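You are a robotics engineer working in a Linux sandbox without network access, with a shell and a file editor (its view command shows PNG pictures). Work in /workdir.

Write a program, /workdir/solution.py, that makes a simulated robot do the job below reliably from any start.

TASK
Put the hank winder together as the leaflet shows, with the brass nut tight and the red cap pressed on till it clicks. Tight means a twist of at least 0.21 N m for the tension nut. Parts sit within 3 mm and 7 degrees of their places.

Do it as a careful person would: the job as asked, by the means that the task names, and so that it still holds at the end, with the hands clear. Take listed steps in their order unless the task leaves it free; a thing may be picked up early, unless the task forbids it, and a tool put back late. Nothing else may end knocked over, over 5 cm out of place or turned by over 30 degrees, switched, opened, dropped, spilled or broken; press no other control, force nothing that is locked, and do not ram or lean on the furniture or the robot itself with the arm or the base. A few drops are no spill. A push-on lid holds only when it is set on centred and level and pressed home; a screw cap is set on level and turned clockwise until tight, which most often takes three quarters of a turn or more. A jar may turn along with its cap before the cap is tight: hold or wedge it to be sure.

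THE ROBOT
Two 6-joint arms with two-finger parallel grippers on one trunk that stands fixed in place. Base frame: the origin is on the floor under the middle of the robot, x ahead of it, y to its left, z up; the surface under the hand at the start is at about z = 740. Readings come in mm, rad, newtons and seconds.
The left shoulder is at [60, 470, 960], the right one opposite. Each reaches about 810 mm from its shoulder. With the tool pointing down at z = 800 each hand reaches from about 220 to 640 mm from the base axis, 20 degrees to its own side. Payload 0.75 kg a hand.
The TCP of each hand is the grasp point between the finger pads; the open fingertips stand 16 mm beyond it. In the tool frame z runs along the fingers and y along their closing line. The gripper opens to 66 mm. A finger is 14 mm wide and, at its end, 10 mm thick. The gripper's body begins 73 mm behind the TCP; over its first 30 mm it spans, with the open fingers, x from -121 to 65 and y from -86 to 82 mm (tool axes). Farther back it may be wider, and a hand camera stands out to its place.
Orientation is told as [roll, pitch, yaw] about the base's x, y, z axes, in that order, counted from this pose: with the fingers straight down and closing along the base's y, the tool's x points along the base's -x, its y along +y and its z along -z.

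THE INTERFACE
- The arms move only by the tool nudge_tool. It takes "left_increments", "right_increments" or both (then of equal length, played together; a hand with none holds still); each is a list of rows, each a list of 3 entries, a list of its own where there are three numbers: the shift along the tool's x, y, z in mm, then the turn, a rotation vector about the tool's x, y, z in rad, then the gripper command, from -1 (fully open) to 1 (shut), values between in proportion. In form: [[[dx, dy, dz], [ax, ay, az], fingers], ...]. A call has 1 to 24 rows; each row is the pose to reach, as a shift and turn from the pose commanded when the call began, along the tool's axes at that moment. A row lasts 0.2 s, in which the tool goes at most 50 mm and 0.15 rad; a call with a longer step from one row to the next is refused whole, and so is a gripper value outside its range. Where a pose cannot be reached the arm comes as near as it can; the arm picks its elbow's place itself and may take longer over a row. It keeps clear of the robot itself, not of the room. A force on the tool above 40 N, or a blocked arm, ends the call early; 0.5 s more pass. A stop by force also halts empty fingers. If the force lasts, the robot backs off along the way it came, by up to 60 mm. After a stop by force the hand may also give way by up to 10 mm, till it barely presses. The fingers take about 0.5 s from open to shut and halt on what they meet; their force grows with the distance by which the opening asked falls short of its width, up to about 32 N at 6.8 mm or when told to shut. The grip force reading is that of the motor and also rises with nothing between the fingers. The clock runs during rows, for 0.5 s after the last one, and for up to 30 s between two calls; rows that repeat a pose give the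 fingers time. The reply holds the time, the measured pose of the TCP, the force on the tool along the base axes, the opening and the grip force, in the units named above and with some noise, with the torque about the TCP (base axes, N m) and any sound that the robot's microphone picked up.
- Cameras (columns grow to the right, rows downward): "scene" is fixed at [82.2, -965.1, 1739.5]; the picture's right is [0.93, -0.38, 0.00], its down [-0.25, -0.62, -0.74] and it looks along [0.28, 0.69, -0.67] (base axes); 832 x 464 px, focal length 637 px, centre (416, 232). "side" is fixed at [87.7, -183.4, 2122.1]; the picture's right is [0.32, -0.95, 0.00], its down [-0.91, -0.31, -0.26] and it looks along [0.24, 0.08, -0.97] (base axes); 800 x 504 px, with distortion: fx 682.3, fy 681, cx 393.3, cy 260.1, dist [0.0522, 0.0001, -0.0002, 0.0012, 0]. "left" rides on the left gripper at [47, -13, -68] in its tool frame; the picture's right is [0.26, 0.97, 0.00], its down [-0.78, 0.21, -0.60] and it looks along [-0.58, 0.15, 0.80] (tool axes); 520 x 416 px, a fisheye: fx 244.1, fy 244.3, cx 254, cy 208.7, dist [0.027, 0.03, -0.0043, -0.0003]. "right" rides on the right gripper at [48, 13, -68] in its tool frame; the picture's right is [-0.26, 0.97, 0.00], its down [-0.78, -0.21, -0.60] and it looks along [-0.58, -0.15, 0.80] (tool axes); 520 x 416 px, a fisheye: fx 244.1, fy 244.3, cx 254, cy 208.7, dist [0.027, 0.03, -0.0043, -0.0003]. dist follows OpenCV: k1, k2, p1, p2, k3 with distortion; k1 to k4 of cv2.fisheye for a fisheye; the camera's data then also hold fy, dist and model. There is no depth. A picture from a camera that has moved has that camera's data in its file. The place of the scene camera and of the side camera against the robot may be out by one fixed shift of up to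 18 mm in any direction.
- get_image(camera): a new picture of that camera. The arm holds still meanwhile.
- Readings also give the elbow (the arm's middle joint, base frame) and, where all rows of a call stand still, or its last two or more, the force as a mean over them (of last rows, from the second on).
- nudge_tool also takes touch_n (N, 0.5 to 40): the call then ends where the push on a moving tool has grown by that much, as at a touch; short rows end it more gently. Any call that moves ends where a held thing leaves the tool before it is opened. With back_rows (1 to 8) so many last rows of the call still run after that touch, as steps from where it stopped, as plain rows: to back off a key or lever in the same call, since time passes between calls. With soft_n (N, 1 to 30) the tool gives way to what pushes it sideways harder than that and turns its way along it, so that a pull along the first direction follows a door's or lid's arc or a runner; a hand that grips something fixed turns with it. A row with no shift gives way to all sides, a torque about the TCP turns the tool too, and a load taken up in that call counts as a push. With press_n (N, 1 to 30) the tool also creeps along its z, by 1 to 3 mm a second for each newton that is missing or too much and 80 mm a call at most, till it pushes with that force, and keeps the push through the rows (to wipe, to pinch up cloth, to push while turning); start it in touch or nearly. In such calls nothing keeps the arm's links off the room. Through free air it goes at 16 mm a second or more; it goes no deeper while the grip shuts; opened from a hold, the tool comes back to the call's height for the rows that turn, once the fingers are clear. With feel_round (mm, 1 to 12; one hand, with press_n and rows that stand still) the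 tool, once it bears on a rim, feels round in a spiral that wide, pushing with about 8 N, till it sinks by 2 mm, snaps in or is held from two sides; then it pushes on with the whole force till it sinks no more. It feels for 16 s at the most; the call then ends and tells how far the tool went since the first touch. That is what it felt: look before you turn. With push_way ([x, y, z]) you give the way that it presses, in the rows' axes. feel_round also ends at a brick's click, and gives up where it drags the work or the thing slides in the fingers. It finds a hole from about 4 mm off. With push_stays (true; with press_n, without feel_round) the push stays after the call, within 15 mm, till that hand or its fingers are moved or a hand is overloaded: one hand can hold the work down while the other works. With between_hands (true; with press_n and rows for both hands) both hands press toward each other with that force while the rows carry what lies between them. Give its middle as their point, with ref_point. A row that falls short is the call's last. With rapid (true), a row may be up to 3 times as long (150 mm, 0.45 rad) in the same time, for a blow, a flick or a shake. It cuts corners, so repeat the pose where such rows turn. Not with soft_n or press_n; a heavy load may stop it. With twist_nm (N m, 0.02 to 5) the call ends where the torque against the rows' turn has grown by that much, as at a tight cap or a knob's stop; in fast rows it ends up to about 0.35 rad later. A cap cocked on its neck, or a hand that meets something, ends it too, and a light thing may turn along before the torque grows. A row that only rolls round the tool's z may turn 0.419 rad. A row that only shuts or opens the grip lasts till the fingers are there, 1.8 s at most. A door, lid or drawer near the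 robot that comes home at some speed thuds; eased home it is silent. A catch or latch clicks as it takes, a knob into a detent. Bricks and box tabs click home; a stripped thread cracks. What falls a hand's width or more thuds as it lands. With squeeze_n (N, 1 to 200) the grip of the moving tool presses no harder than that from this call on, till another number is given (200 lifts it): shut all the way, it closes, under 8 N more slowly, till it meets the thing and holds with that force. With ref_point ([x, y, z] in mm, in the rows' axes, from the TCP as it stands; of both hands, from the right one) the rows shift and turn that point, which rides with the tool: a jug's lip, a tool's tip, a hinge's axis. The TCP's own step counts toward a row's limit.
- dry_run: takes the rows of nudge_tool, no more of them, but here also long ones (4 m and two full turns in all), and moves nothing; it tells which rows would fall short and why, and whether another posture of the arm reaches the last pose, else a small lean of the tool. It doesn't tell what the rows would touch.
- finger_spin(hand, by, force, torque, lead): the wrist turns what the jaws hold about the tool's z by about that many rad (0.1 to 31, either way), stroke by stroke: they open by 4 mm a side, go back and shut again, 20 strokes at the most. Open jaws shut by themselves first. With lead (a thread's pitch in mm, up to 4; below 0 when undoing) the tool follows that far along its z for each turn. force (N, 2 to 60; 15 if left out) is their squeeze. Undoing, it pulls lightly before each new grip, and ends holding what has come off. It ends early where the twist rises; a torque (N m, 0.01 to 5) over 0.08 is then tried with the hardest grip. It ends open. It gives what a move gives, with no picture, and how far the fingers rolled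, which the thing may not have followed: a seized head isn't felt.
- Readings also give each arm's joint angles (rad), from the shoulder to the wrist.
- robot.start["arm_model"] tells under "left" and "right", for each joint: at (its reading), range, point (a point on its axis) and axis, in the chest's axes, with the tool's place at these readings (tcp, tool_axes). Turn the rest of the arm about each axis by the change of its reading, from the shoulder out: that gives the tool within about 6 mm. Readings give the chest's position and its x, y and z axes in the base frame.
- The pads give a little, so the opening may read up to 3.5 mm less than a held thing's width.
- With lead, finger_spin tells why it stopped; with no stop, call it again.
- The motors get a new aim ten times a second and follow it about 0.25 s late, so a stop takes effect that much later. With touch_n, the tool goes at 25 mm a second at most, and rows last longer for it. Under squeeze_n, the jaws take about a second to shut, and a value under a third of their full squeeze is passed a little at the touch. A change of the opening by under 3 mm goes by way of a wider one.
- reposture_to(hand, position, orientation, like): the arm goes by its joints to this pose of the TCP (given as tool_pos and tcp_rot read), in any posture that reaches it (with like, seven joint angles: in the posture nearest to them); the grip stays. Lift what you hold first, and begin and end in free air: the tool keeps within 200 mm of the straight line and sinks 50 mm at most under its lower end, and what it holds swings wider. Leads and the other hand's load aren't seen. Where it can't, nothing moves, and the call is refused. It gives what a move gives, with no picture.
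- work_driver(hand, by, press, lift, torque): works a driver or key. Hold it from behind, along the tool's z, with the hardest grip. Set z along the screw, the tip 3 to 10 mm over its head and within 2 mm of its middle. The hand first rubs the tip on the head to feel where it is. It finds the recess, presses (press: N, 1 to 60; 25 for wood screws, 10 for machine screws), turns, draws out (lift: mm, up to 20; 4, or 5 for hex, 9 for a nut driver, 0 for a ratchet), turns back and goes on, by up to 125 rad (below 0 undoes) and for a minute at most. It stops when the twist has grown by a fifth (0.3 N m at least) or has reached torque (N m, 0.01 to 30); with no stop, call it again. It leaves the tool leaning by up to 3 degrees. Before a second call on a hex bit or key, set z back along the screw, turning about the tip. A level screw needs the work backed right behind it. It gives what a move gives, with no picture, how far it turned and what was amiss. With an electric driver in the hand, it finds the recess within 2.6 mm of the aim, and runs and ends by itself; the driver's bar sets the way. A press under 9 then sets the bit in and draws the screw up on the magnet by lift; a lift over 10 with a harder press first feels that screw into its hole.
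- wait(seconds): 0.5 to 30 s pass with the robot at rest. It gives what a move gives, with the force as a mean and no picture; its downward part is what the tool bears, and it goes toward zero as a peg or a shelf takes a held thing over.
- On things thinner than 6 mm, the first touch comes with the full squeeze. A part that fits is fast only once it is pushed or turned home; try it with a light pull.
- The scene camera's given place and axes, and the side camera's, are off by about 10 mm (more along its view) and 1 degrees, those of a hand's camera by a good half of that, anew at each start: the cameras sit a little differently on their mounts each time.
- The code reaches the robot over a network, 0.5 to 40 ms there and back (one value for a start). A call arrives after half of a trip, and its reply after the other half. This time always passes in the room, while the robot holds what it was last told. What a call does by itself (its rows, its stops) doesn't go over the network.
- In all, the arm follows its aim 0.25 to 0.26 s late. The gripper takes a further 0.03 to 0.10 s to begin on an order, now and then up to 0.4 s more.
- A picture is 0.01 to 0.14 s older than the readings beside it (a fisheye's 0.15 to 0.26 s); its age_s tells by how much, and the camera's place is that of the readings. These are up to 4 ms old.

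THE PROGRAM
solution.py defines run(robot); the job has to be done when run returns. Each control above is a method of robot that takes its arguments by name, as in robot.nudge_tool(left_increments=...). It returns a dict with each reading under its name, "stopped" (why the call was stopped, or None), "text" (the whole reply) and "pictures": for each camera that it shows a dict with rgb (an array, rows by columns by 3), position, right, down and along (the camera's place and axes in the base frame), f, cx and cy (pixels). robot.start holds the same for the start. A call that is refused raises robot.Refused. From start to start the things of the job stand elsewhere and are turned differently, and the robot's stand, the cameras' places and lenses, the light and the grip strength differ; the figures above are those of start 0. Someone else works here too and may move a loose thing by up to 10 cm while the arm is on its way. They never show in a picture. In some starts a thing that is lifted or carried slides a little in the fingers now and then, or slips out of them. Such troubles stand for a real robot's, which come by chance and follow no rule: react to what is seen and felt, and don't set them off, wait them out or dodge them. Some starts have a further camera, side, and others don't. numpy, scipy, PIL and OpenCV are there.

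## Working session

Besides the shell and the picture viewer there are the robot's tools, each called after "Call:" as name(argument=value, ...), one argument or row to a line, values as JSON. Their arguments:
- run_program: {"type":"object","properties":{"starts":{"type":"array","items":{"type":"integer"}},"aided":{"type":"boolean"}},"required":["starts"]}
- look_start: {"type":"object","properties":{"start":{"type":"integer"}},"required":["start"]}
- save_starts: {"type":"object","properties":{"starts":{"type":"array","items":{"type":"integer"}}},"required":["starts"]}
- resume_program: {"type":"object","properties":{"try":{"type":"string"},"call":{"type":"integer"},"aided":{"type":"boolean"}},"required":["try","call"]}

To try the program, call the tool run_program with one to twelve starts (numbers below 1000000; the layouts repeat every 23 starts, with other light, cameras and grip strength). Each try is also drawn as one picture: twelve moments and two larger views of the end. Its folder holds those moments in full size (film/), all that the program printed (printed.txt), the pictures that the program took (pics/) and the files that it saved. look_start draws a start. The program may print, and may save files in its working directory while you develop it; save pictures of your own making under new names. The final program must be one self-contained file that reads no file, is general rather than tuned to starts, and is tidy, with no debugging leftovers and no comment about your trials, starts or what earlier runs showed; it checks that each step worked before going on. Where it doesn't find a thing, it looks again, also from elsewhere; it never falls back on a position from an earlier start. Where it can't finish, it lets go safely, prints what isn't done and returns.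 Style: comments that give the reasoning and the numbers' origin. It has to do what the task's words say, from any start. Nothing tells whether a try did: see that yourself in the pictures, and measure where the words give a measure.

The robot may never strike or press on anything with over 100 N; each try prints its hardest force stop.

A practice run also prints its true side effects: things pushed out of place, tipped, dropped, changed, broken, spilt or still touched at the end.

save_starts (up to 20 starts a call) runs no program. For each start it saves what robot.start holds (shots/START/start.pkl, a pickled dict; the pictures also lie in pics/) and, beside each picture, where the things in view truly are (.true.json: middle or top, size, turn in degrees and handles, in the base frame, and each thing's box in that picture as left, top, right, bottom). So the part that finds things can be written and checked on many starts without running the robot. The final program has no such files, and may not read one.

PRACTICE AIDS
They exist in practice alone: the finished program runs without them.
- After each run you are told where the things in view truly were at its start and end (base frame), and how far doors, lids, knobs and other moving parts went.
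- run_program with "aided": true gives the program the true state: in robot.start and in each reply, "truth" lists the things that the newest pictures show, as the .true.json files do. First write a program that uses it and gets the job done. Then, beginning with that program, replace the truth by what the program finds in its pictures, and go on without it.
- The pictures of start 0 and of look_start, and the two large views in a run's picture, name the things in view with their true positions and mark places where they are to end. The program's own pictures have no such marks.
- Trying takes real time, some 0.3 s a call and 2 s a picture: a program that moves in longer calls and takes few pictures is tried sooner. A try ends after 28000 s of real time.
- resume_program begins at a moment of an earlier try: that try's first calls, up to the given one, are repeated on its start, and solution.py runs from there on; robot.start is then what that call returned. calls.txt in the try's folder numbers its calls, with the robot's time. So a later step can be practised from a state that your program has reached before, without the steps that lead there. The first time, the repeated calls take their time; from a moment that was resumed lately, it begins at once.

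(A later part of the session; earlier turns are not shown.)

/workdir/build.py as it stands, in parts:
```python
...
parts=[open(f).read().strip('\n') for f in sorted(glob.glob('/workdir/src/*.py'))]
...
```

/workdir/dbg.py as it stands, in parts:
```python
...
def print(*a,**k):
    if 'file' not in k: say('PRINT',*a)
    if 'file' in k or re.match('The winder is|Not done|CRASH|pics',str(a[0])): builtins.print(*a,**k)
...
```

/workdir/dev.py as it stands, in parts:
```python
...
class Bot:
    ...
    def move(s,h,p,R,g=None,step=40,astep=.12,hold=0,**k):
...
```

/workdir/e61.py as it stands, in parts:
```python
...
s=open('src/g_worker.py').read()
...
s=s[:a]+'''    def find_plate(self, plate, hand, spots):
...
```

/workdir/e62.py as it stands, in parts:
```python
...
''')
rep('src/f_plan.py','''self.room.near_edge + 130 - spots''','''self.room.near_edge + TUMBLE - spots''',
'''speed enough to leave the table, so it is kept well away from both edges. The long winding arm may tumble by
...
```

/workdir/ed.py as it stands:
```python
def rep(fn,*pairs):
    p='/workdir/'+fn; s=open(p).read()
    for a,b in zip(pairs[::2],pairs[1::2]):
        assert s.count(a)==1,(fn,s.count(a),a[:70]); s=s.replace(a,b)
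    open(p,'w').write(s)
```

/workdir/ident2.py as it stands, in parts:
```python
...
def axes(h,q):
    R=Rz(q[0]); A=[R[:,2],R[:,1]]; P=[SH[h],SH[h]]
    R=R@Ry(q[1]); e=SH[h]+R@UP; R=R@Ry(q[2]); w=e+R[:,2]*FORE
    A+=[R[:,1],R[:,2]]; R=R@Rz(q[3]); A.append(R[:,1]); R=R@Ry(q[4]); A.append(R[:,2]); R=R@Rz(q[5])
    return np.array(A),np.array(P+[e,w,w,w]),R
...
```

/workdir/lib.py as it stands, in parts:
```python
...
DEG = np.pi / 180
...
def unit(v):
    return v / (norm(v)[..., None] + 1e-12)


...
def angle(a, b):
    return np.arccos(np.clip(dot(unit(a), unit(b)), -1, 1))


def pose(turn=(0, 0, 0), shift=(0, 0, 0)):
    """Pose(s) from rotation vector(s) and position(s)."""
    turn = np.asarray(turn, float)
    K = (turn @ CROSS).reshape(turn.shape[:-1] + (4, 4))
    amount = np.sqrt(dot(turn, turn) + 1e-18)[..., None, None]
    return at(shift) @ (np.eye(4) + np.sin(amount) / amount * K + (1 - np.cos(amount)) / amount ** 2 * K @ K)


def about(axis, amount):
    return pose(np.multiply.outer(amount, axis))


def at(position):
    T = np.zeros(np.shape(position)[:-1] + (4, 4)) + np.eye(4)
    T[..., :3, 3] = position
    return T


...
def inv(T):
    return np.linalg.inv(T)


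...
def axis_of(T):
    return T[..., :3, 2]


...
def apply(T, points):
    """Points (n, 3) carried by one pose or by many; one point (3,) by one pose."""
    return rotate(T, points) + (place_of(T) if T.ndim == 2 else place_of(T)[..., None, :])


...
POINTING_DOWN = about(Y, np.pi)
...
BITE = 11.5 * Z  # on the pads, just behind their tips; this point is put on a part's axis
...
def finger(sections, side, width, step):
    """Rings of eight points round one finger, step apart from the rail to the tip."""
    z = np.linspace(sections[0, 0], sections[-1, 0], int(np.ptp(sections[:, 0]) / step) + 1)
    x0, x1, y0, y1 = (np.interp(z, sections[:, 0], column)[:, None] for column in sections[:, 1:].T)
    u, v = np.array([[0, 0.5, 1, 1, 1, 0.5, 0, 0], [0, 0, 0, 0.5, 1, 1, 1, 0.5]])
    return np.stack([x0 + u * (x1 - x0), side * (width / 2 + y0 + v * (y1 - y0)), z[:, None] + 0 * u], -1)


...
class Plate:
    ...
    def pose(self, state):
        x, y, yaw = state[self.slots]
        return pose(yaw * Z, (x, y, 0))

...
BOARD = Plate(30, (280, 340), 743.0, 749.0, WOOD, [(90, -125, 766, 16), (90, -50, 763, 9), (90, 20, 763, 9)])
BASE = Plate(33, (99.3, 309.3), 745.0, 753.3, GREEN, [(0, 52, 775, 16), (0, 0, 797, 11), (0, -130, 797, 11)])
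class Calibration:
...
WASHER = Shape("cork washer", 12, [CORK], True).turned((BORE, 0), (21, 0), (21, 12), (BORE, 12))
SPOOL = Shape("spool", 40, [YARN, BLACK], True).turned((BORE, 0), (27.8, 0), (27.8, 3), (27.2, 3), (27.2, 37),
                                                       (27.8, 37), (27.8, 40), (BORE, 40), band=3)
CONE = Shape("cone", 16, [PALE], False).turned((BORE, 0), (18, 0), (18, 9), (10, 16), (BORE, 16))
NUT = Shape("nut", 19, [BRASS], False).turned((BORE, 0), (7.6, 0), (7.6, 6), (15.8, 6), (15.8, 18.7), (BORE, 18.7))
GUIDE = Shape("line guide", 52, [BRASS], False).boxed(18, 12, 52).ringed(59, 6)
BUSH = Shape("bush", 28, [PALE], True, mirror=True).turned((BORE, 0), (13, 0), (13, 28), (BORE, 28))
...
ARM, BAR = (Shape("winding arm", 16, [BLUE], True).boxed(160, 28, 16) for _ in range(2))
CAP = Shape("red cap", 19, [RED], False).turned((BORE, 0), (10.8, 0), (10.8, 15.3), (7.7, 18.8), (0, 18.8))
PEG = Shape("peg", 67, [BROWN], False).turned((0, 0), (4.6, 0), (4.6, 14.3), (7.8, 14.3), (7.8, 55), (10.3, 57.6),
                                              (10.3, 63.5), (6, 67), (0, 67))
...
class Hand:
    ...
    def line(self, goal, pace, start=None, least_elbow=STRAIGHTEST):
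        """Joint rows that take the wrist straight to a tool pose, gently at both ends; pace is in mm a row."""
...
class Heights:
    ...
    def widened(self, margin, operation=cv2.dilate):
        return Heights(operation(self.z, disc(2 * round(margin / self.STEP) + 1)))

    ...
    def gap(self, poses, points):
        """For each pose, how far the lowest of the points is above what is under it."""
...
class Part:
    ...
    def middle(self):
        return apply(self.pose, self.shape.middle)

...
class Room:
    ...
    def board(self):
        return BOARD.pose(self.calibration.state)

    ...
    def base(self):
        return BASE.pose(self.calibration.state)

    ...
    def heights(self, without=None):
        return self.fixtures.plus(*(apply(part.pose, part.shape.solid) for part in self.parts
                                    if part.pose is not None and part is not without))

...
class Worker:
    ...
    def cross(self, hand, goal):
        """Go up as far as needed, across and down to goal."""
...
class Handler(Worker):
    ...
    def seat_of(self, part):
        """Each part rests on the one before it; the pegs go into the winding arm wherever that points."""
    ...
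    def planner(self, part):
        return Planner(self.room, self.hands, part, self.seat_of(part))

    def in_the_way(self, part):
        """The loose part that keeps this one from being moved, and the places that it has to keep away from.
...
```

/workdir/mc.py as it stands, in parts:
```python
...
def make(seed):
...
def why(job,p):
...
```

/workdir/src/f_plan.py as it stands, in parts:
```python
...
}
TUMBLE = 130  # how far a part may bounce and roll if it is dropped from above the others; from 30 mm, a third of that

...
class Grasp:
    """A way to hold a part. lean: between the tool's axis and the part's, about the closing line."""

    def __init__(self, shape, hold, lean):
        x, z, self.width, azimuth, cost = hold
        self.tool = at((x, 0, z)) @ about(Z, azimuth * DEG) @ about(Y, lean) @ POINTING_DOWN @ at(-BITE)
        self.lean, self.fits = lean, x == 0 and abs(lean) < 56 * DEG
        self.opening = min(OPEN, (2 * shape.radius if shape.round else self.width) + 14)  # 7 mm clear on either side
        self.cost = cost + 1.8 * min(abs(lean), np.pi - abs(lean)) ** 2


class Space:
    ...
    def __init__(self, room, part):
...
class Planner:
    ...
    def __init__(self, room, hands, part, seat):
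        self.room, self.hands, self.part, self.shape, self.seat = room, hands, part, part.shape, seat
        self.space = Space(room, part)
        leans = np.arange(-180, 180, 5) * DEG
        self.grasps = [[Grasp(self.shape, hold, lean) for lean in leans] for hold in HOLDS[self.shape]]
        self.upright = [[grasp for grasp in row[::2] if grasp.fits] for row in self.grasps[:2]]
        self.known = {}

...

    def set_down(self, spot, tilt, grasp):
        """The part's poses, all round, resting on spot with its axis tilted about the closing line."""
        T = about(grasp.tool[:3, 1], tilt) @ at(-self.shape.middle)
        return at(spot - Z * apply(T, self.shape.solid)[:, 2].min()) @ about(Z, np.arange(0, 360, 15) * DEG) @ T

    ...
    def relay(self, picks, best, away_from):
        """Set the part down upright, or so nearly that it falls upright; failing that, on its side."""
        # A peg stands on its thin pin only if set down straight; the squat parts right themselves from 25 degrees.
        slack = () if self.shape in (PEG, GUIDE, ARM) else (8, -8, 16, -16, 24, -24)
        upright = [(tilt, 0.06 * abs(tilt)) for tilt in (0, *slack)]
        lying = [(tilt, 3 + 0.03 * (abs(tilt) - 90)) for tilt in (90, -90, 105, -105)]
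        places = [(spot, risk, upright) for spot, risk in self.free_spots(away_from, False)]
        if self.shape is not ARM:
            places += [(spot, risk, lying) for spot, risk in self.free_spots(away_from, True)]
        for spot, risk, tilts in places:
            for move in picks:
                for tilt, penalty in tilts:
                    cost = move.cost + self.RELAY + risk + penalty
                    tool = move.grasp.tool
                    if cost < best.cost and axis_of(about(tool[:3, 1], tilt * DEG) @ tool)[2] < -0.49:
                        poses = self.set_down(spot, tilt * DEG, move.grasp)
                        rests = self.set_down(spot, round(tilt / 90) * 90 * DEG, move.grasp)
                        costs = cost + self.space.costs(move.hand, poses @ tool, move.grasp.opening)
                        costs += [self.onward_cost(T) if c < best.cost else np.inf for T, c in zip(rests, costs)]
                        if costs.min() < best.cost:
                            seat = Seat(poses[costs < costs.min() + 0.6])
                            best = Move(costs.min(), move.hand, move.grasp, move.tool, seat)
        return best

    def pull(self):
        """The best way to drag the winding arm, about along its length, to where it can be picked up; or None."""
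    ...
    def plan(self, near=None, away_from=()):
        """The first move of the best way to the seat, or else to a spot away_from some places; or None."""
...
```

View /workdir/v/m.png

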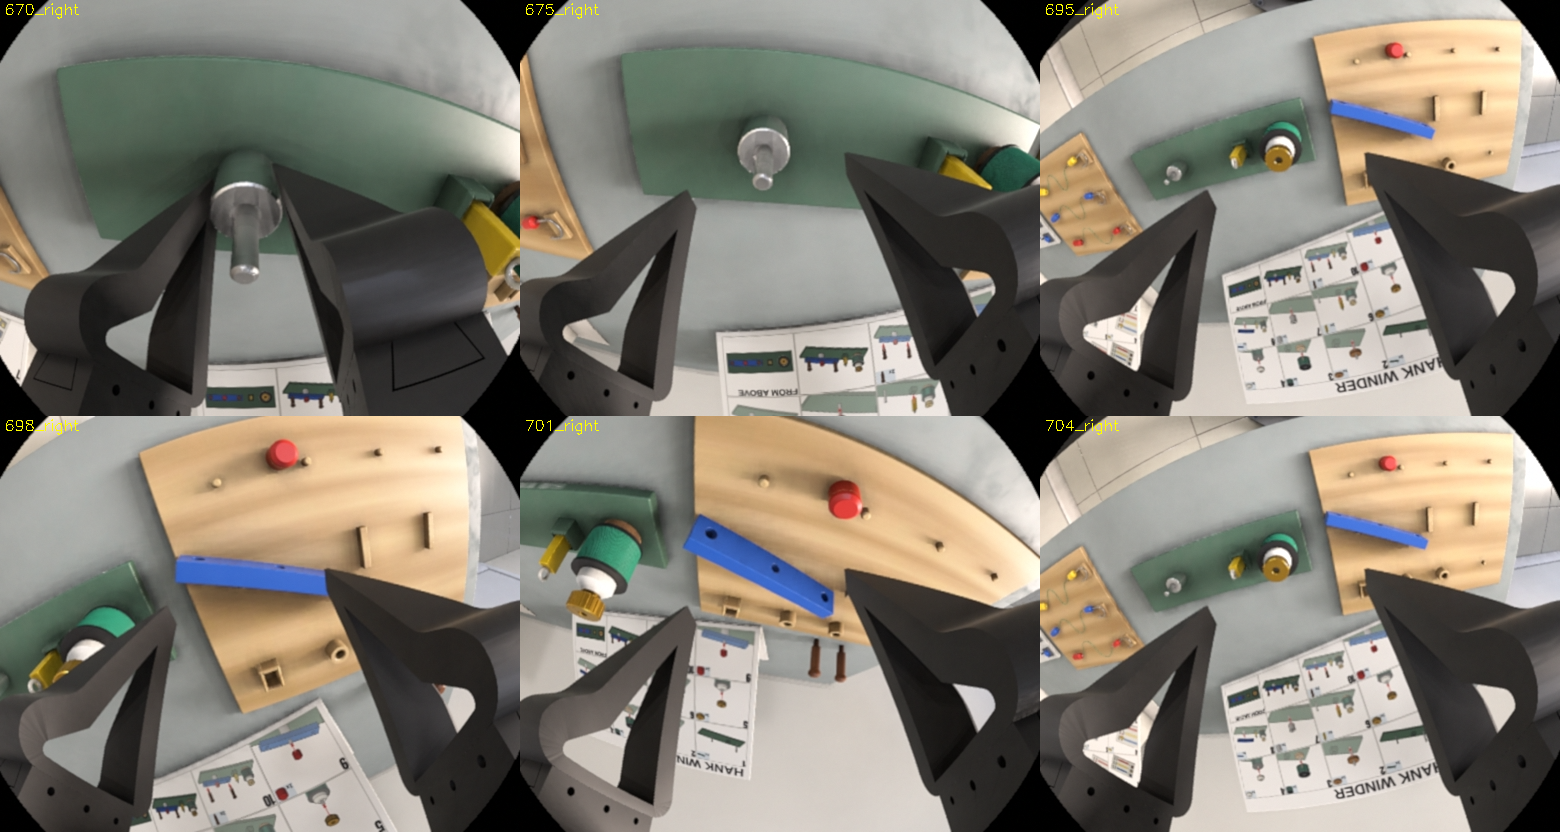

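```bash
cd /workdir && cat resume.py; echo ------; cat dbg.py; echo ------; cat build.py; echo -----; cat ed.py; echo ----; sed -n 676,700p runs/036_start5004/calls.txt | cut -c1-200
```

```text
def restore(robot,run,call):
    LOG0,_,EX=pickle.load(open(f'/workdir/runs/{run}/log.pkl','rb')); job=Assembler(Spy(robot)); NOW['n']=call
    d=[d for d in LOG0 if d['call']>call][0]; job.calibration.state=d['state'].copy(); room=job.room
    job.calibration.information=job.calibration.prior[1]*400; job.calibration.views=[None]
    room.leaflet,room.near_edge,room.left_edge=EX['room']
    for h in job.hands: h.casts=[x['white']/x['white'].mean() for x in LOG0 if x['side']==h.side]
    room.map_fixtures()
    for p,(T,f) in zip(room.parts,d['parts']): p.pose,p.fitted=T,f
    job.nut_tight=room.parts[3].fitted
    return job
def tr(o,*names): return [(t['name'].split()[-1],t['centre'],t['yaw'],t['tilt']) for t in o.get('truth') or [] if t['name'].split()[-1] in names]
------
import pickle,time,traceback,builtins
np.set_printoptions(precision=1,suppress=True,linewidth=170)
LIMIT=2600; import resource
LOG=[]; CALLS=[]; EXTRA={'calls':CALLS}; NOW={'t':0,'n':0}; JOB=[]
_say=open('say.txt','w'); _tr=open('trace.txt','w')
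def say(*a): builtins.print('%d %.0f'%(NOW['n'],NOW['t']),*a,file=_say,flush=True)
def print(*a,**k):
    if 'file' not in k: say('PRINT',*a)
    if 'file' in k or re.match('The winder is|Not done|CRASH|pics',str(a[0])): builtins.print(*a,**k)
_look=Hand.look
def look(self):
    v=_look(self); d={k:getattr(v,k) for k in('q','width','focal','centre','dist','read_mount','white')}; d.update(png=cv2.imencode('.jpg',v.raw,[cv2.IMWRITE_JPEG_QUALITY,99,cv2.IMWRITE_JPEG_SAMPLING_FACTOR,cv2.IMWRITE_JPEG_SAMPLING_FACTOR_444])[1],side=self.side,tag=EXTRA.get('tag',''),truth=self.reading.get('truth'),time=self.reading['time'],state=self.calibration.state.copy(),load=self.load and (self.load.part.shape.name,self.load.tool,self.load.pose),call=NOW['n'],parts=[(p.pose,p.fitted) for p in JOB[0].room.parts]); v.n=len(LOG); v.log=d; LOG.append(d); return v
Hand.look=look
def save(job): r=job.room; EXTRA['room']=(r.leaflet,r.near_edge,r.left_edge); pickle.dump((LOG,job.calibration.state,EXTRA),open('log.pkl','wb'))
def deg(a): return np.round(np.degrees(a),1)
def desc(T,shape): return '%s %s tilt %.0f'%(shape.name,apply(T,shape.middle).round(1),np.degrees(angle(axis_of(T),Z))) if T is not None else shape.name+' NONE'
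class Spy:
    def __init__(s,r): s.r=r; s.start=r.start; s.Refused=r.Refused
    def __getattr__(s,name):
        def call(**k):
            o=getattr(s.r,name)(**k); NOW['n']+=1
            if name=='get_image':
                if 'heard' in o.get('text',''): say('! image heard')
                return o
            if o['time']>LIMIT: raise SystemError('time limit')
            NOW['t']=o['time']; side=k.get('hand') or ('left' if 'left_increments' in k else 'right')
            rows=k.get(side+'_increments',[]); extra=[l for l in o['text'].split('\n') if not re.match(r'(left_|right_|time|chest|\w+ joints allow|stops so far)',l)]
            print(NOW['n'],'%.1f'%o['time'],side[0],len(rows),{a:b for a,b in k.items() if 'incr' not in a} or '',np.array(o[side+'_tool_pos']),'F',np.array(o[side+'_ft_force']),'w',o[side+'_width'],'q',np.array2string(np.array(o[side+'_joint angles'])[[0,1,3,4,5,6]],precision=2),' '.join(extra)[:300],file=_tr,flush=True)
            if o['stopped'] or 'heard' in o['text'] or 'out of reach' in o['text']: say('!',side[0],re.sub(r'stopped in row|\(\w+ hand\)|\(the readings.*?\)|; the commanded.*?one','',' '.join(extra))[:120])
            return o
        return call
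def wrap(cls,name,after=None,before=None):
    f=getattr(cls,name)
    def g(self,*a,**k):
        b=before(self,*a,**k) if before else None; n=NOW['n']; r=f(self,*a,**k)
        if after: after(self,r,b,NOW['n']-n,*a,**k)
        return r
    setattr(cls,name,g)
F=lambda h:np.array(h.reading[h.side+'_ft_force'])
wrap(Worker,'__init__',lambda s,*a:JOB.append(s))
wrap(Worker,'survey',lambda s,*a:say('survey',len(LOG),'leaflet',s.room.leaflet is not None and place_of(s.room.leaflet),'missing',[p.shape.name for p in s.room.parts if p.pose is None]))
wrap(Worker,'search',lambda s,r,b,n,parts,*a:n and say('search',len(LOG),[desc(p.pose,p.shape) for p in parts]))
wrap(Worker,'find_plate',lambda s,r,*a:say('plate',r.n,s.calibration.state[30:]))
wrap(Worker,'follow_base',lambda s,*a:say('plates',s.calibration.state[30:]))
wrap(Worker,'look_at_base',lambda s,r,b,*a:(BASE not in r.edges or norm(s.calibration.state[33:35]-b[33:35])>1) and say('base',r.n,BASE in r.edges,(s.calibration.state-b)[33:]*(1,1,57.3)),lambda s,*a:s.calibration.state.copy())
wrap(Handler,'take',lambda s,r,b,n,p,m:say('took w',m.hand.width),lambda s,p,m:say('MOVE',len(LOG)-1,desc(p.pose,p.shape),m.hand.side[0],'lean %.0f z %.0f'%(np.degrees(np.arctan2(-m.grasp.tool[0,2]-m.grasp.tool[1,2],-m.grasp.tool[2,2])),apply(m.grasp.tool,BITE)[2]),'cost %.1f'%m.cost,'final' if m.seat.final else 'relay tilt %.0f'%np.degrees(angle(axis_of(m.seat.pose),Z))))
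wrap(Handler,'draw_in',lambda s,r,b,n,h:say(' in',n,(place_of(h.tool)-b[0]).round(),'from edge %.0f %.0f'%(b[1][0]-s.room.near_edge,s.room.left_edge-b[1][1]),'cpu %.1f'%(time.process_time()-b[2])),lambda s,h:(place_of(h.tool),apply(h.tool@h.load.pose,h.load.part.shape.middle),time.process_time()))
wrap(Handler,'drag',lambda s,r,*a:say('DRAG',r))
wrap(Handler,'straddle',lambda s,r,b,n,p,m:say(' miss',m.hand.miss(m.tool,BITE)))
def _m(s,r,b,n,l,v):
    v.log['seen']=r; v.log['by']=_caller()
    if r is None: return say(' inhand',v.n,'NONE')
    d=r@inv(l.pose); e=place_of(v.tool@r-s.seat_of(l.part).pose); say(' inhand',v.n,apply(d,BITE)-BITE,'tilt',deg(turn_of(d)[1]),'err %s'%e if norm(e)<15 else '')
wrap(Handler,'measure',_m)
import inspect as _i
def _caller(): return _i.currentframe().f_back.f_back.f_back.f_code.co_name
wrap(Hand,'lower',lambda h,r,b,n,g,p,step,*a:_caller()!='straddle' and say('  lower',_caller(),step,'from',b,'to',h.miss(g,p),'F %.0f'%F(h)[2]),lambda h,g,p,*a:h.miss(g,p))
wrap(Assembler,'seen_seated',lambda s,r,b,n,p,v:say('SEEN' if r else 'NOT SEEN',p.shape.name,v[0].n,'+%d'%n if n else ''))
wrap(Assembler,'enter',lambda s,r,b,n,h,*a:say(' enter',r is not None,'calls',n,'fr',h.friction))
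wrap(Assembler,'seated',lambda s,r,b,n,p,T:_caller()=='insert' and say(' held',len(LOG)-1,place_of(T-s.seat_of(p).pose),'' if r else 'DOUBT'))
wrap(Assembler,'search_winder',lambda s,r,b,n,p:say('on winder',len(LOG),desc(p.pose,p.shape)))
wrap(Assembler,'press_with_fingertips',lambda s,*a:say('FINGERTIPS',s.cap_holds))
TW=[]
wrap(Assembler,'twist',lambda s,r,*a:TW.append(round(r*100)))
wrap(Assembler,'screw_down',lambda s,*a:(say('screw',s.nut_tight,TW),TW.clear()))
wrap(Assembler,'tighten',lambda s,r,b,n,h:TW.append('=%.2f w %.1f %.1f'%(r,b,h.width)),lambda s,h:(TW.append('T'),h.width)[1])
wrap(Assembler,'press',lambda s,r,b,n,h,t,p:say(' press',n,s.cap_holds,h.miss(t,p)))
wrap(Assembler,'straighten',lambda s,*a:say('STRAIGHTENED'))
wrap(Handler,'follow_arm',lambda s,r,*a:say(' arm' if r else ' ARM UNSEEN',deg(turn_of(inv(s.seat_of(s.part(ARM)).pose)@s.part(ARM).pose)[2]),place_of(inv(s.seat_of(s.part(ARM)).pose)@s.part(ARM).pose)))
_run=run
def run(robot):
    try: _run(Spy(robot))
    except Exception: say(traceback.format_exc()); print('CRASH')
    finally:
        save(JOB[0]); print('pics',len(LOG),'cpu %.0f'%time.process_time(),'mem',resource.getrusage(0).ru_maxrss//1024,'fitted',sum(p.fitted for p in JOB[0].room.parts))
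------
import sys,glob
# build.py [extra.py]: concatenates src/*.py (+ an experiment that overrides run) into solution.py; lib.py is the plain one
parts=[open(f).read().strip('\n') for f in sorted(glob.glob('/workdir/src/*.py'))]
core='\n\n\n'.join(parts)+'\n'
open('/workdir/lib.py','w').write(core)
open('/workdir/solution.py','w').write(core+''.join('\n\n'+open(f).read() for f in sys.argv[1:]))
-----
def rep(fn,*pairs):
    p='/workdir/'+fn; s=open(p).read()
    for a,b in zip(pairs[::2],pairs[1::2]):
        assert s.count(a)==1,(fn,s.count(a),a[:70]); s=s.replace(a,b)
    open(p,'w').write(s)
----
676 1221.5 s nudge_tool
677 1226.7 s nudge_tool
678 1227.7 s wait
679 1227.8 s get_image
680 1235.2 s nudge_tool
681 1239.3 s nudge_tool
682 1240.4 s wait
683 1240.4 s get_image
684 1243.7 s nudge_tool
685 1244.7 s wait
686 1244.7 s get_image
687 1249.9 s nudge_tool
688 1255.1 s nudge_tool
689 1256.1 s wait
690 1256.2 s get_image
691 1263.9 s nudge_tool
692 1268.0 s nudge_tool
693 1269.0 s wait
694 1269.1 s get_image
695 1272.2 s nudge_tool
696 1273.2 s wait
697 1273.2 s get_image
698 1278.4 s nudge_tool
699 1283.6 s nudge_tool
700 1284.6 s wait
```

```bash
cd /workdir && cat > e63.py <<'EOF'
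from ed import rep
rep('src/f_plan.py',
'''TUMBLE = 130 ''',
'''# If the winding arm stands on its narrow side, it is taken across its thickness, near the upper edge, to be laid flat.
ON_EDGE = at(ARM.middle) @ about(X, 90 * DEG) @ at(-ARM.half[1] * Z)
EDGE_HOLDS = [(x, 22, 16, 0, abs(x) / 50) for x in (0, -35, 35, -65, 65)]
TUMBLE = 130 ''',
'''    def __init__(self, shape, hold, lean):
        x, z, self.width, azimuth, cost = hold
        self.tool = at((x, 0, z)) @ about(Z, azimuth * DEG) @ about(Y, lean) @ POINTING_DOWN @ at(-BITE)
        self.lean, self.fits = lean, x == 0 and abs(lean) < 56 * DEG
''',
'''    def __init__(self, shape, hold, lean, on_edge=False):
        x, z, self.width, azimuth, cost = hold
        self.tool = at((x, 0, z)) @ about(Z, azimuth * DEG) @ about(Y, lean) @ POINTING_DOWN @ at(-BITE)
        self.tool = ON_EDGE @ self.tool if on_edge else self.tool
        self.lean, self.fits = lean, x == 0 and abs(lean) < 56 * DEG and not on_edge
''',
'''        self.upright = [[grasp''',
'''        self.grasps += [[Grasp(ARM, hold, lean, True) for lean in leans] for hold in EDGE_HOLDS if self.shape is ARM]
        self.upright = [[grasp''',
'''    def set_down(self, spot, tilt, grasp):
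        """The part's poses, all round, resting on spot with its axis tilted about the closing line."""
        T = about(grasp.tool[:3, 1], tilt) @ at(-self.shape.middle)
''',
'''    def set_down(self, spot, axis, tilt):
        """The part's poses, all round, resting on spot with a tilt about one of its own axes."""
        T = about(axis, tilt) @ at(-self.shape.middle)
''',
'''        places = [(spot, risk, upright)''',
'''        # On its narrow side the winding arm tips over at 30 degrees; rolled by 40, it leaves room for the lower finger.
        tipping = [(50, 0), (-50, 0)]
        places = [(spot, risk, upright)''',
'''                for tilt, penalty in tilts:
                    cost = move.cost + self.RELAY + risk + penalty
                    tool = move.grasp.tool
                    if cost < best.cost and axis_of(about(tool[:3, 1], tilt * DEG) @ tool)[2] < -0.49:
                        poses = self.set_down(spot, tilt * DEG, move.grasp)
                        rests = self.set_down(spot, round(tilt / 90) * 90 * DEG, move.grasp)
''',
'''                tool = move.grasp.tool
                axis, choices = (X, tipping) if abs(tool[2, 1]) > 0.7 else (tool[:3, 1], tilts)
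                for tilt, penalty in choices:
                    cost = move.cost + self.RELAY + risk + penalty
                    if cost < best.cost and axis_of(about(axis, tilt * DEG) @ tool)[2] < -0.49:
                        poses = self.set_down(spot, axis, tilt * DEG)
                        rests = self.set_down(spot, axis, int(tilt / 90) * 90 * DEG)
''')
EOF
python e63.py && python build.py && cat > mc2.py <<'EOF'
# planner coverage for the poses in which a dropped part may come to rest
from mc import *
RESTS={WASHER:[(Y,90)],SPOOL:[(Y,90)],CONE:[(Y,180),(Y,90),(Y,139)],NUT:[(Y,180),(Y,90),(Y,36)],GUIDE:[(X,90),(Y,90)],BUSH:[(Y,90)],ARM:[(X,90),(X,0),(X,60),(X,30)],CAP:[(Y,90),(Y,180)],PEG:[(Y,84),(Y,180)]}
def drop(job,p,axis,tilt,r):
    room=job.room; s=p.shape; p.pose=None; W=room.heights().widened(1)
    while True:
        xy=np.array([r.uniform(room.near_edge+40,room.near_edge+330),r.uniform(room.base[1,3]-100,room.board[1,3]+170)])
        T=about(Z,r.uniform(0,6.3))@about(axis,tilt*DEG)@at(-s.middle)
        level=749 if np.all(abs(apply(inv(room.board),np.r_[xy,0])[:2])<BOARD.half-3) else 754 if np.all(abs(apply(inv(room.base),np.r_[xy,0])[:2])<BASE.half-3) else 740
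        T=at(np.r_[xy,level-apply(T,s.solid)[:,2].min()])@T; P=apply(T,s.solid)
        if W.gap(T[None],s.solid)[0]>-.3 and (apply(inv(room.leaflet),P)[:,0]<-25).all(): p.pose=T; return
def one(job,p):
    o=''
    for k in range(6):
        m=job.planner(p).plan(); q=p
        if m is None and p.shape is ARM:
            d=job.planner(p).pull()
            if d: o+='PULL '; p.pose=d.seat.pose; continue
        if m is None:
            T=p.pose
            try: q,spot=job.in_the_way(p)
            except Trouble: p.pose=T; return False,o
            m=job.planner(q).plan(None,spot); o+='[%s]'%q.shape.name[-5:]
            if m is None: return False,o
        o+='%s%.0f(%.1f)'%(m.hand.side[0],np.degrees(m.grasp.lean),m.cost); q.pose=m.seat.pose
        if m.seat.final: return True,o
        tl=np.degrees(angle(axis_of(q.pose),Z)); o+='>%d,%d/%.0f '%(*q.middle[:2],tl)
        if q.shape is ARM or tl<30: q.pose=at(np.r_[q.middle[:2],apply(q.pose,q.shape.solid)[:,2].min()])@(about(Z,np.arctan2(q.pose[1,0],q.pose[0,0])))
    return False,o
if __name__=='__main__':
  for k in eval(sys.argv[1]):
    shape=Room(Calibration()).parts[k].shape
    for axis,tilt in RESTS[shape]:
        bad=0; t=time.process_time(); N=eval(sys.argv[2]); rel=0
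        for seed in N:
            job=make(seed); r=np.random.default_rng(seed+999)
            for j,p in enumerate(job.room.parts[:k]): p.pose=job.seat_of(p).pose; p.fitted=True; job.nut_tight=j>=3
            p=job.room.parts[k]; drop(job,p,axis,tilt,r); c0=p.middle; ok,o=one(job,p); bad+=not ok; rel+=o.count('>')
            if not ok or len(sys.argv)>3:
                c=p.middle; print('  ',seed,o,'from',c0.round(),'base',apply(inv(job.room.base),c).round(),'board',apply(inv(job.room.board),c).round(),'' if ok else why(job,p),flush=True)
        print(shape.name,axis,tilt,'bad',bad,'of',len(N),'relays %.1f'%(rel/len(N)),'cpu %.0f'%((time.process_time()-t)/len(N)),flush=True)
EOF
timeout 550 python mc2.py [6] 'range(6)' v
```

```text
   0 r15(7.4)>417,-157/50 r0(0.1) from [ 599. -156.  754.] base [  0. -65. 790.] board [ -10. -428.  790.] 
   1 r0(3.2)>455,-93/50 r0(0.1) from [474. -84. 763.] base [  0. -65. 790.] board [  -8. -427.  790.] 
   2 r10(3.9)>462,-33/50 r-5(0.4) from [ 551. -355.  768.] base [  0. -65. 790.] board [  10. -423.  790.] 
   3 r5(3.8)>394,31/50 r-10(0.5) from [ 282. -363.  754.] base [  0. -65. 790.] board [  14. -427.  790.] 
   4 l-5(3.3)>365,-59/50 r0(0.1) from [465.  65. 763.] base [  0. -65. 790.] board [ -13. -433.  790.] 
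   5 r15(4.1)>364,25/50 r-5(0.1) from [ 273. -233.  754.] base [  0. -65. 790.] board [  -2. -424.  790.] 
winding arm [1. 0. 0.] 90 bad 0 of 6 relays 1.0 cpu 2
   0 r-15(1.8) from [ 599. -156.  748.] base [  0. -65. 790.] board [ -10. -428.  790.] 
   1 r0(0.1) from [474. -84. 757.] base [  0. -65. 790.] board [  -8. -427.  790.] 
   2 r5(1.6) from [ 551. -355.  762.] base [  0. -65. 790.] board [  10. -423.  790.] 
   3 r0(0.4) from [ 282. -363.  748.] base [  0. -65. 790.] board [  14. -427.  790.] 
   4 l0(3.4)>365,-59/0 r0(0.1) from [465.  65. 757.] base [  0. -65. 790.] board [ -13. -433.  790.] 
   5 r0(0.1) from [ 273. -233.  748.] base [  0. -65. 790.] board [  -2. -424.  790.] 
winding arm [1. 0. 0.] 0 bad 0 of 6 relays 0.2 cpu 1
   0 r-40(12.2)>409,43/50 r-10(1.6) from [ 599. -156.  756.] base [  0. -65. 790.] board [ -10. -428.  790.] 
   1 r0(4.1)>455,-93/50 r0(0.1) from [474. -84. 765.] base [  0. -65. 790.] board [  -8. -427.  790.] 
   2 r15(5.5)>462,-33/50 r-5(0.4) from [ 551. -355.  770.] base [  0. -65. 790.] board [  10. -423.  790.] 
   3 r15(4.7)>362,31/50 r-5(0.2) from [ 282. -363.  756.] base [  0. -65. 790.] board [  14. -427.  790.] 
   4 l15(6.0)>365,-59/50 r0(0.1) from [465.  65. 765.] base [  0. -65. 790.] board [ -13. -433.  790.] 
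   5 r15(5.2)>364,25/50 r-5(0.1) from [ 273. -233.  756.] base [  0. -65. 790.] board [  -2. -424.  790.] 
winding arm [1. 0. 0.] 60 bad 0 of 6 relays 1.0 cpu 2
   0 r-15(2.7) from [ 599. -156.  754.] base [  0. -65. 790.] board [ -10. -428.  790.] 
   1 r20(3.6) from [474. -84. 763.] base [  0. -65. 790.] board [  -8. -427.  790.] 
   2 r0(1.6) from [ 551. -355.  768.] base [  0. -65. 790.] board [  10. -423.  790.] 
   3 r10(3.2) from [ 282. -363.  754.] base [  0. -65. 790.] board [  14. -427.  790.] 
   4 l-5(3.8)>365,-35/0 r0(0.1) from [465.  65. 763.] base [  0. -65. 790.] board [ -13. -433.  790.] 
   5 r0(1.7) from [ 273. -233.  754.] base [  0. -65. 790.] board [  -2. -424.  790.] 
winding arm [1. 0. 0.] 30 bad 0 of 6 relays 0.2 cpu 0
```

```bash
cd /workdir && (timeout 570 python mc2.py [0,1,2,3,4] 'range(14)' > v/mcA.txt 2>&1 & timeout 570 python mc2.py [6,5,7,8,9] 'range(14)' > v/mcB.txt 2>&1; wait); cut -c1-230 v/mcA.txt v/mcB.txt
```

```text
   13 [bush] from [ 623. -102.  770.] base [113. 213. 770.] board [ 127. -152.  770.]  r[642, 598, 0, 0, 0] l[0, 0, 0, 0, 0] picks 0
cork washer [0. 1. 0.] 90 bad 1 of 14 relays 1.0 cpu 2
spool [0. 1. 0.] 90 bad 0 of 14 relays 1.0 cpu 2
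cone [0. 1. 0.] 180 bad 0 of 14 relays 2.0 cpu 3
cone [0. 1. 0.] 90 bad 0 of 14 relays 1.1 cpu 1
cone [0. 1. 0.] 139 bad 0 of 14 relays 2.0 cpu 3
nut [0. 1. 0.] 180 bad 0 of 14 relays 2.1 cpu 3
nut [0. 1. 0.] 90 bad 0 of 14 relays 1.1 cpu 1
nut [0. 1. 0.] 36 bad 0 of 14 relays 0.4 cpu 1
   0 r-75(17.8)>425,-141/105 r-130(14.7)>425,-141/105 r-130(14.7)>425,-141/105 r-130(14.7)>425,-141/105 r-130(14.7)>425,-141/105 r-130(14.7)>425,-141/105  from [ 591. -157.  746.] base [-84.  24. 753.] board [ -94. -339.  753.]  r
   2 r-70(16.6)>422,-185/105 r65(16.1)>422,-185/105 r65(16.1)>422,-185/105 r65(16.1)>422,-185/105 r65(16.1)>422,-185/105 r65(16.1)>422,-185/105  from [ 551. -355.  760.] base [-87.  80. 753.] board [ -83. -281.  753.]  r[150, 150,
   7 l-75(17.4)>421,-45/105 r110(16.2)>421,-93/105 r115(15.8)>421,-93/105 r115(15.8)>421,-93/105 r115(15.8)>421,-93/105 r115(15.8)>421,-93/105  from [471. 113. 755.] base [-89.  72. 753.] board [ -97. -288.  753.]  r[118, 118, 84,
   8 l120(15.5)>332,79/105 l-125(14.8)>396,22/105 l140(14.1)>332,79/105 l145(14.0)>332,79/105 l145(14.0)>332,79/105 l145(14.0)>332,79/105  from [294. 144. 755.] base [-78. 344. 762.] board [-77. -10. 762.]  r[64, 64, 45, 45, 30] l
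   9  from [372.  90. 755.] base [-88. 405. 755.] board [-100.   55.  755.]  r[0, 0, 0, 0, 0] l[112, 112, 0, 0, 0] picks 0
line guide [1. 0. 0.] 90 bad 5 of 14 relays 2.9 cpu 3
line guide [0. 1. 0.] 90 bad 0 of 14 relays 1.5 cpu 1
winding arm [1. 0. 0.] 90 bad 0 of 14 relays 1.0 cpu 3
winding arm [1. 0. 0.] 0 bad 0 of 14 relays 0.6 cpu 1
winding arm [1. 0. 0.] 60 bad 0 of 14 relays 1.0 cpu 2
winding arm [1. 0. 0.] 30 bad 0 of 14 relays 0.4 cpu 1
bush [0. 1. 0.] 90 bad 0 of 14 relays 1.0 cpu 1
red cap [0. 1. 0.] 90 bad 0 of 14 relays 1.3 cpu 2
red cap [0. 1. 0.] 180 bad 0 of 14 relays 2.0 cpu 2
peg [0. 1. 0.] 84 bad 0 of 14 relays 1.4 cpu 2
   2 r-140(14.0)>478,15/105 r-140(13.0)>478,15/105 r-140(13.0)>478,15/105 r-140(13.0)>478,15/105 r-140(13.0)>478,15/105 r-140(13.0)>478,15/105  from [ 551. -355.  788.] base [-31. 280. 767.] board [-34. -79. 767.]  r[712, 676, 288
   4 r-155(12.3)>341,-35/105 r145(12.5)>341,-35/105 r145(12.5)>341,-35/105 r145(12.5)>341,-35/105 r145(12.5)>341,-35/105 r145(12.5)>341,-35/105  from [ 327. -251.  774.] base [-68. 280. 767.] board [-78. -88. 767.]  r[1334, 1278, 
   5 r-150(12.4)>356,65/105 r-150(12.7)>356,65/105 r-150(12.7)>356,65/105 r-150(12.7)>356,65/105 r-150(12.7)>356,65/105 r-150(12.7)>356,65/105  from [ 273. -233.  774.] base [-54. 280. 767.] board [-53. -78. 767.]  r[819, 785, 328
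   6 r145(12.5)>399,-101/105 r145(12.6)>399,-101/105 r145(12.6)>399,-101/105 r145(12.6)>399,-101/105 r145(12.6)>399,-101/105 r145(12.6)>399,-101/105  from [508.  50. 782.] base [-61. 264. 767.] board [-85. -83. 767.]  r[1416, 1363
peg [0. 1. 0.] 180 bad 4 of 14 relays 3.3 cpu 10
peg [0. 1. 0.] 84 bad 0 of 14 relays 1.3 cpu 2
   5 r-150(12.4)>356,65/105 r-150(12.7)>356,65/105 r-150(12.7)>356,65/105 r-150(12.7)>356,65/105 r-150(12.7)>356,65/105 r-150(12.7)>356,65/105  from [ 273. -233.  774.] base [-54. 280. 767.] board [-53. -78. 767.]  r[819, 785, 328
peg [0. 1. 0.] 180 bad 1 of 14 relays 2.4 cpu 6
```

```bash
cd /workdir && python - <<'EOF'
from ed import rep
rep('mc2.py','''        if q.shape is ARM or tl<30:''','''        if tl>80 and q.shape is not ARM:
            a=axis_of(q.pose); c=q.middle; low=apply(q.pose,q.shape.solid)[:,2].min(); T=about(unit(np.cross(Z,a)),((84 if q.shape is PEG else 90)-tl)*DEG)@at(-c)@q.pose
            q.pose=at(np.r_[c[:2],low-apply(T,q.shape.solid)[:,2].min()])@T
        if q.shape is ARM or tl<30:''')
EOF
(timeout 570 python mc2.py [4] 'range(20)' v > v/mcA.txt 2>&1 & timeout 570 python mc2.py [8] 'range(14)' > v/mcB.txt 2>&1; wait); sed 's/base \[.*board \[[^]]*\]//' v/mcA.txt v/mcB.txt | cut -c1-260
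```

```text
   0 r-75(17.8)>425,-141/105 r-60(5.9)>393,-125/0 r-5(0.1) from [ 591. -157.  746.]  
   1 r-120(15.6)>431,-61/105 l-60(5.5)>391,-13/0 r0(0.0) from [474. -84. 755.]  
   2 r-70(16.6)>422,-185/105 r-60(5.4)>390,-57/0 r0(0.0) from [ 551. -355.  760.]  
   3 r115(16.3)>346,6/105 r50(9.0)>338,-33/0 r0(0.0) from [ 327. -289.  746.]  
   4 r120(16.7)>445,-67/105 r-60(6.7)>293,37/0 r0(0.0) from [ 327. -251.  746.]  
   5 r-60(5.8)>292,33/0 r0(0.0) from [ 273. -233.  746.]  
   6 r-60(6.9)>367,-101/0 r0(0.0) from [508.  50. 755.]  
   7 l-75(17.4)>421,-45/105 r-60(6.1)>389,-141/0 r-5(0.1) from [471. 113. 755.]  
   8 l120(15.5)>332,79/105 l-60(6.5)>292,55/0 r-5(0.1) from [294. 144. 755.]  
   9  from [372.  90. 755.]   r[0, 0, 0, 0, 0] l[112, 112, 0, 0, 0] picks 0
   10 r-60(6.8)>297,29/0 r0(0.0) from [ 289. -210.  746.]  
   11 r70(17.0)>379,-97/105 r-60(6.4)>339,-137/0 r0(0.0) from [351. -24. 755.]  
   12 l-120(15.6)>425,22/105 r50(9.5)>409,-25/0 r0(0.0) from [405.  -8. 755.]  
   13 l105(17.1)>434,28/105 r-60(5.8)>410,-107/0 r0(0.0) from [462.  81. 755.]  
   14 r70(16.5)>377,57/105 r-60(5.5)>385,-7/0 r0(0.0) from [ 553. -266.  746.]  
   15  from [661.  54. 755.]   r[0, 0, 0, 0, 0] l[0, 0, 0, 0, 0] picks 0
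   16 r120(16.1)>382,-13/105 r-60(5.7)>350,-53/0 r0(0.0) from [ 350. -446.  746.]  
   17  from [545.  47. 755.]   r[0, 0, 0, 0, 0] l[62, 60, 0, 0, 0] picks 0
   18  from [639. 155. 755.]   r[0, 0, 0, 0, 0] l[0, 0, 0, 0, 0] picks 0
   19 l-60(5.6)>416,-41/0 r0(0.0) from [407.  14. 755.]  
line guide [1. 0. 0.] 90 bad 4 of 20 relays 1.4 cpu 1
   0 r-60(5.4)>393,-125/0 r-5(0.1) from [ 599. -156.  749.]  
   1 r-50(4.3)>351,3/0 r0(0.0) from [474. -84. 758.]  
   2 r-60(5.1)>390,-193/0 r0(0.0) from [ 551. -355.  763.]  
   3 r120(13.3)>346,7/90 r-55(4.5)>338,-33/0 r0(0.0) from [ 327. -289.  749.]  
   4 r45(5.3)>293,-91/0 r0(0.0) from [ 327. -251.  749.]  
   5 r-75(14.2)>332,57/90 l45(4.4)>292,33/0 r0(0.0) from [ 273. -233.  749.]  
   6 l-130(13.1)>423,-53/90 r50(4.7)>359,-61/0 r0(0.0) from [508.  50. 758.]  
   7 l-50(5.1)>389,-141/0 r-5(0.1) from [471. 113. 758.]  
   8 l-130(13.1)>332,79/90 l50(4.6)>396,23/0 r-10(0.4) from [294. 144. 758.]  
   9 r-130(14.2)>426,-43/105 l40(4.7)>346,-67/0 r0(0.0) from [ 439. -401.  763.]  
   10 r-120(14.4)>441,-19/90 l-50(5.2)>345,-3/0 r0(0.0) from [ 289. -210.  749.]  
   11 r-130(12.9)>387,87/90 l-55(4.2)>355,7/0 r0(0.0) from [351. -24. 758.]  
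   12 l-55(4.6)>353,-1/0 r0(0.0) from [405.  -8. 758.]  
   13 l55(6.1)>394,-35/0 r0(0.0) from [462.  81. 758.]  
   14 r50(4.8)>385,-7/0 r0(0.0) from [ 553. -266.  749.]  
   15  from [661.  54. 758.]   r[0, 0, 0, 0, 0] l[0, 0, 0, 0, 0] picks 0
   16 r-125(13.6)>422,-37/90 l50(4.5)>390,-13/0 r0(0.0) from [ 350. -446.  749.]  
   17 r-50(6.1)>321,-15/0 r0(0.0) from [545.  47. 758.]  
   18 l-125(13.1)>465,22/90 r50(4.4)>393,-41/0 r0(0.0) from [639. 155. 758.]  
   19 r-50(4.0)>352,-1/0 r0(0.0) from [407.  14. 758.]  
line guide [0. 1. 0.] 90 bad 1 of 20 relays 1.4 cpu 1
peg [0. 1. 0.] 84 bad 0 of 14 relays 1.4 cpu 2
peg [0. 1. 0.] 180 bad 0 of 14 relays 2.1 cpu 3
```

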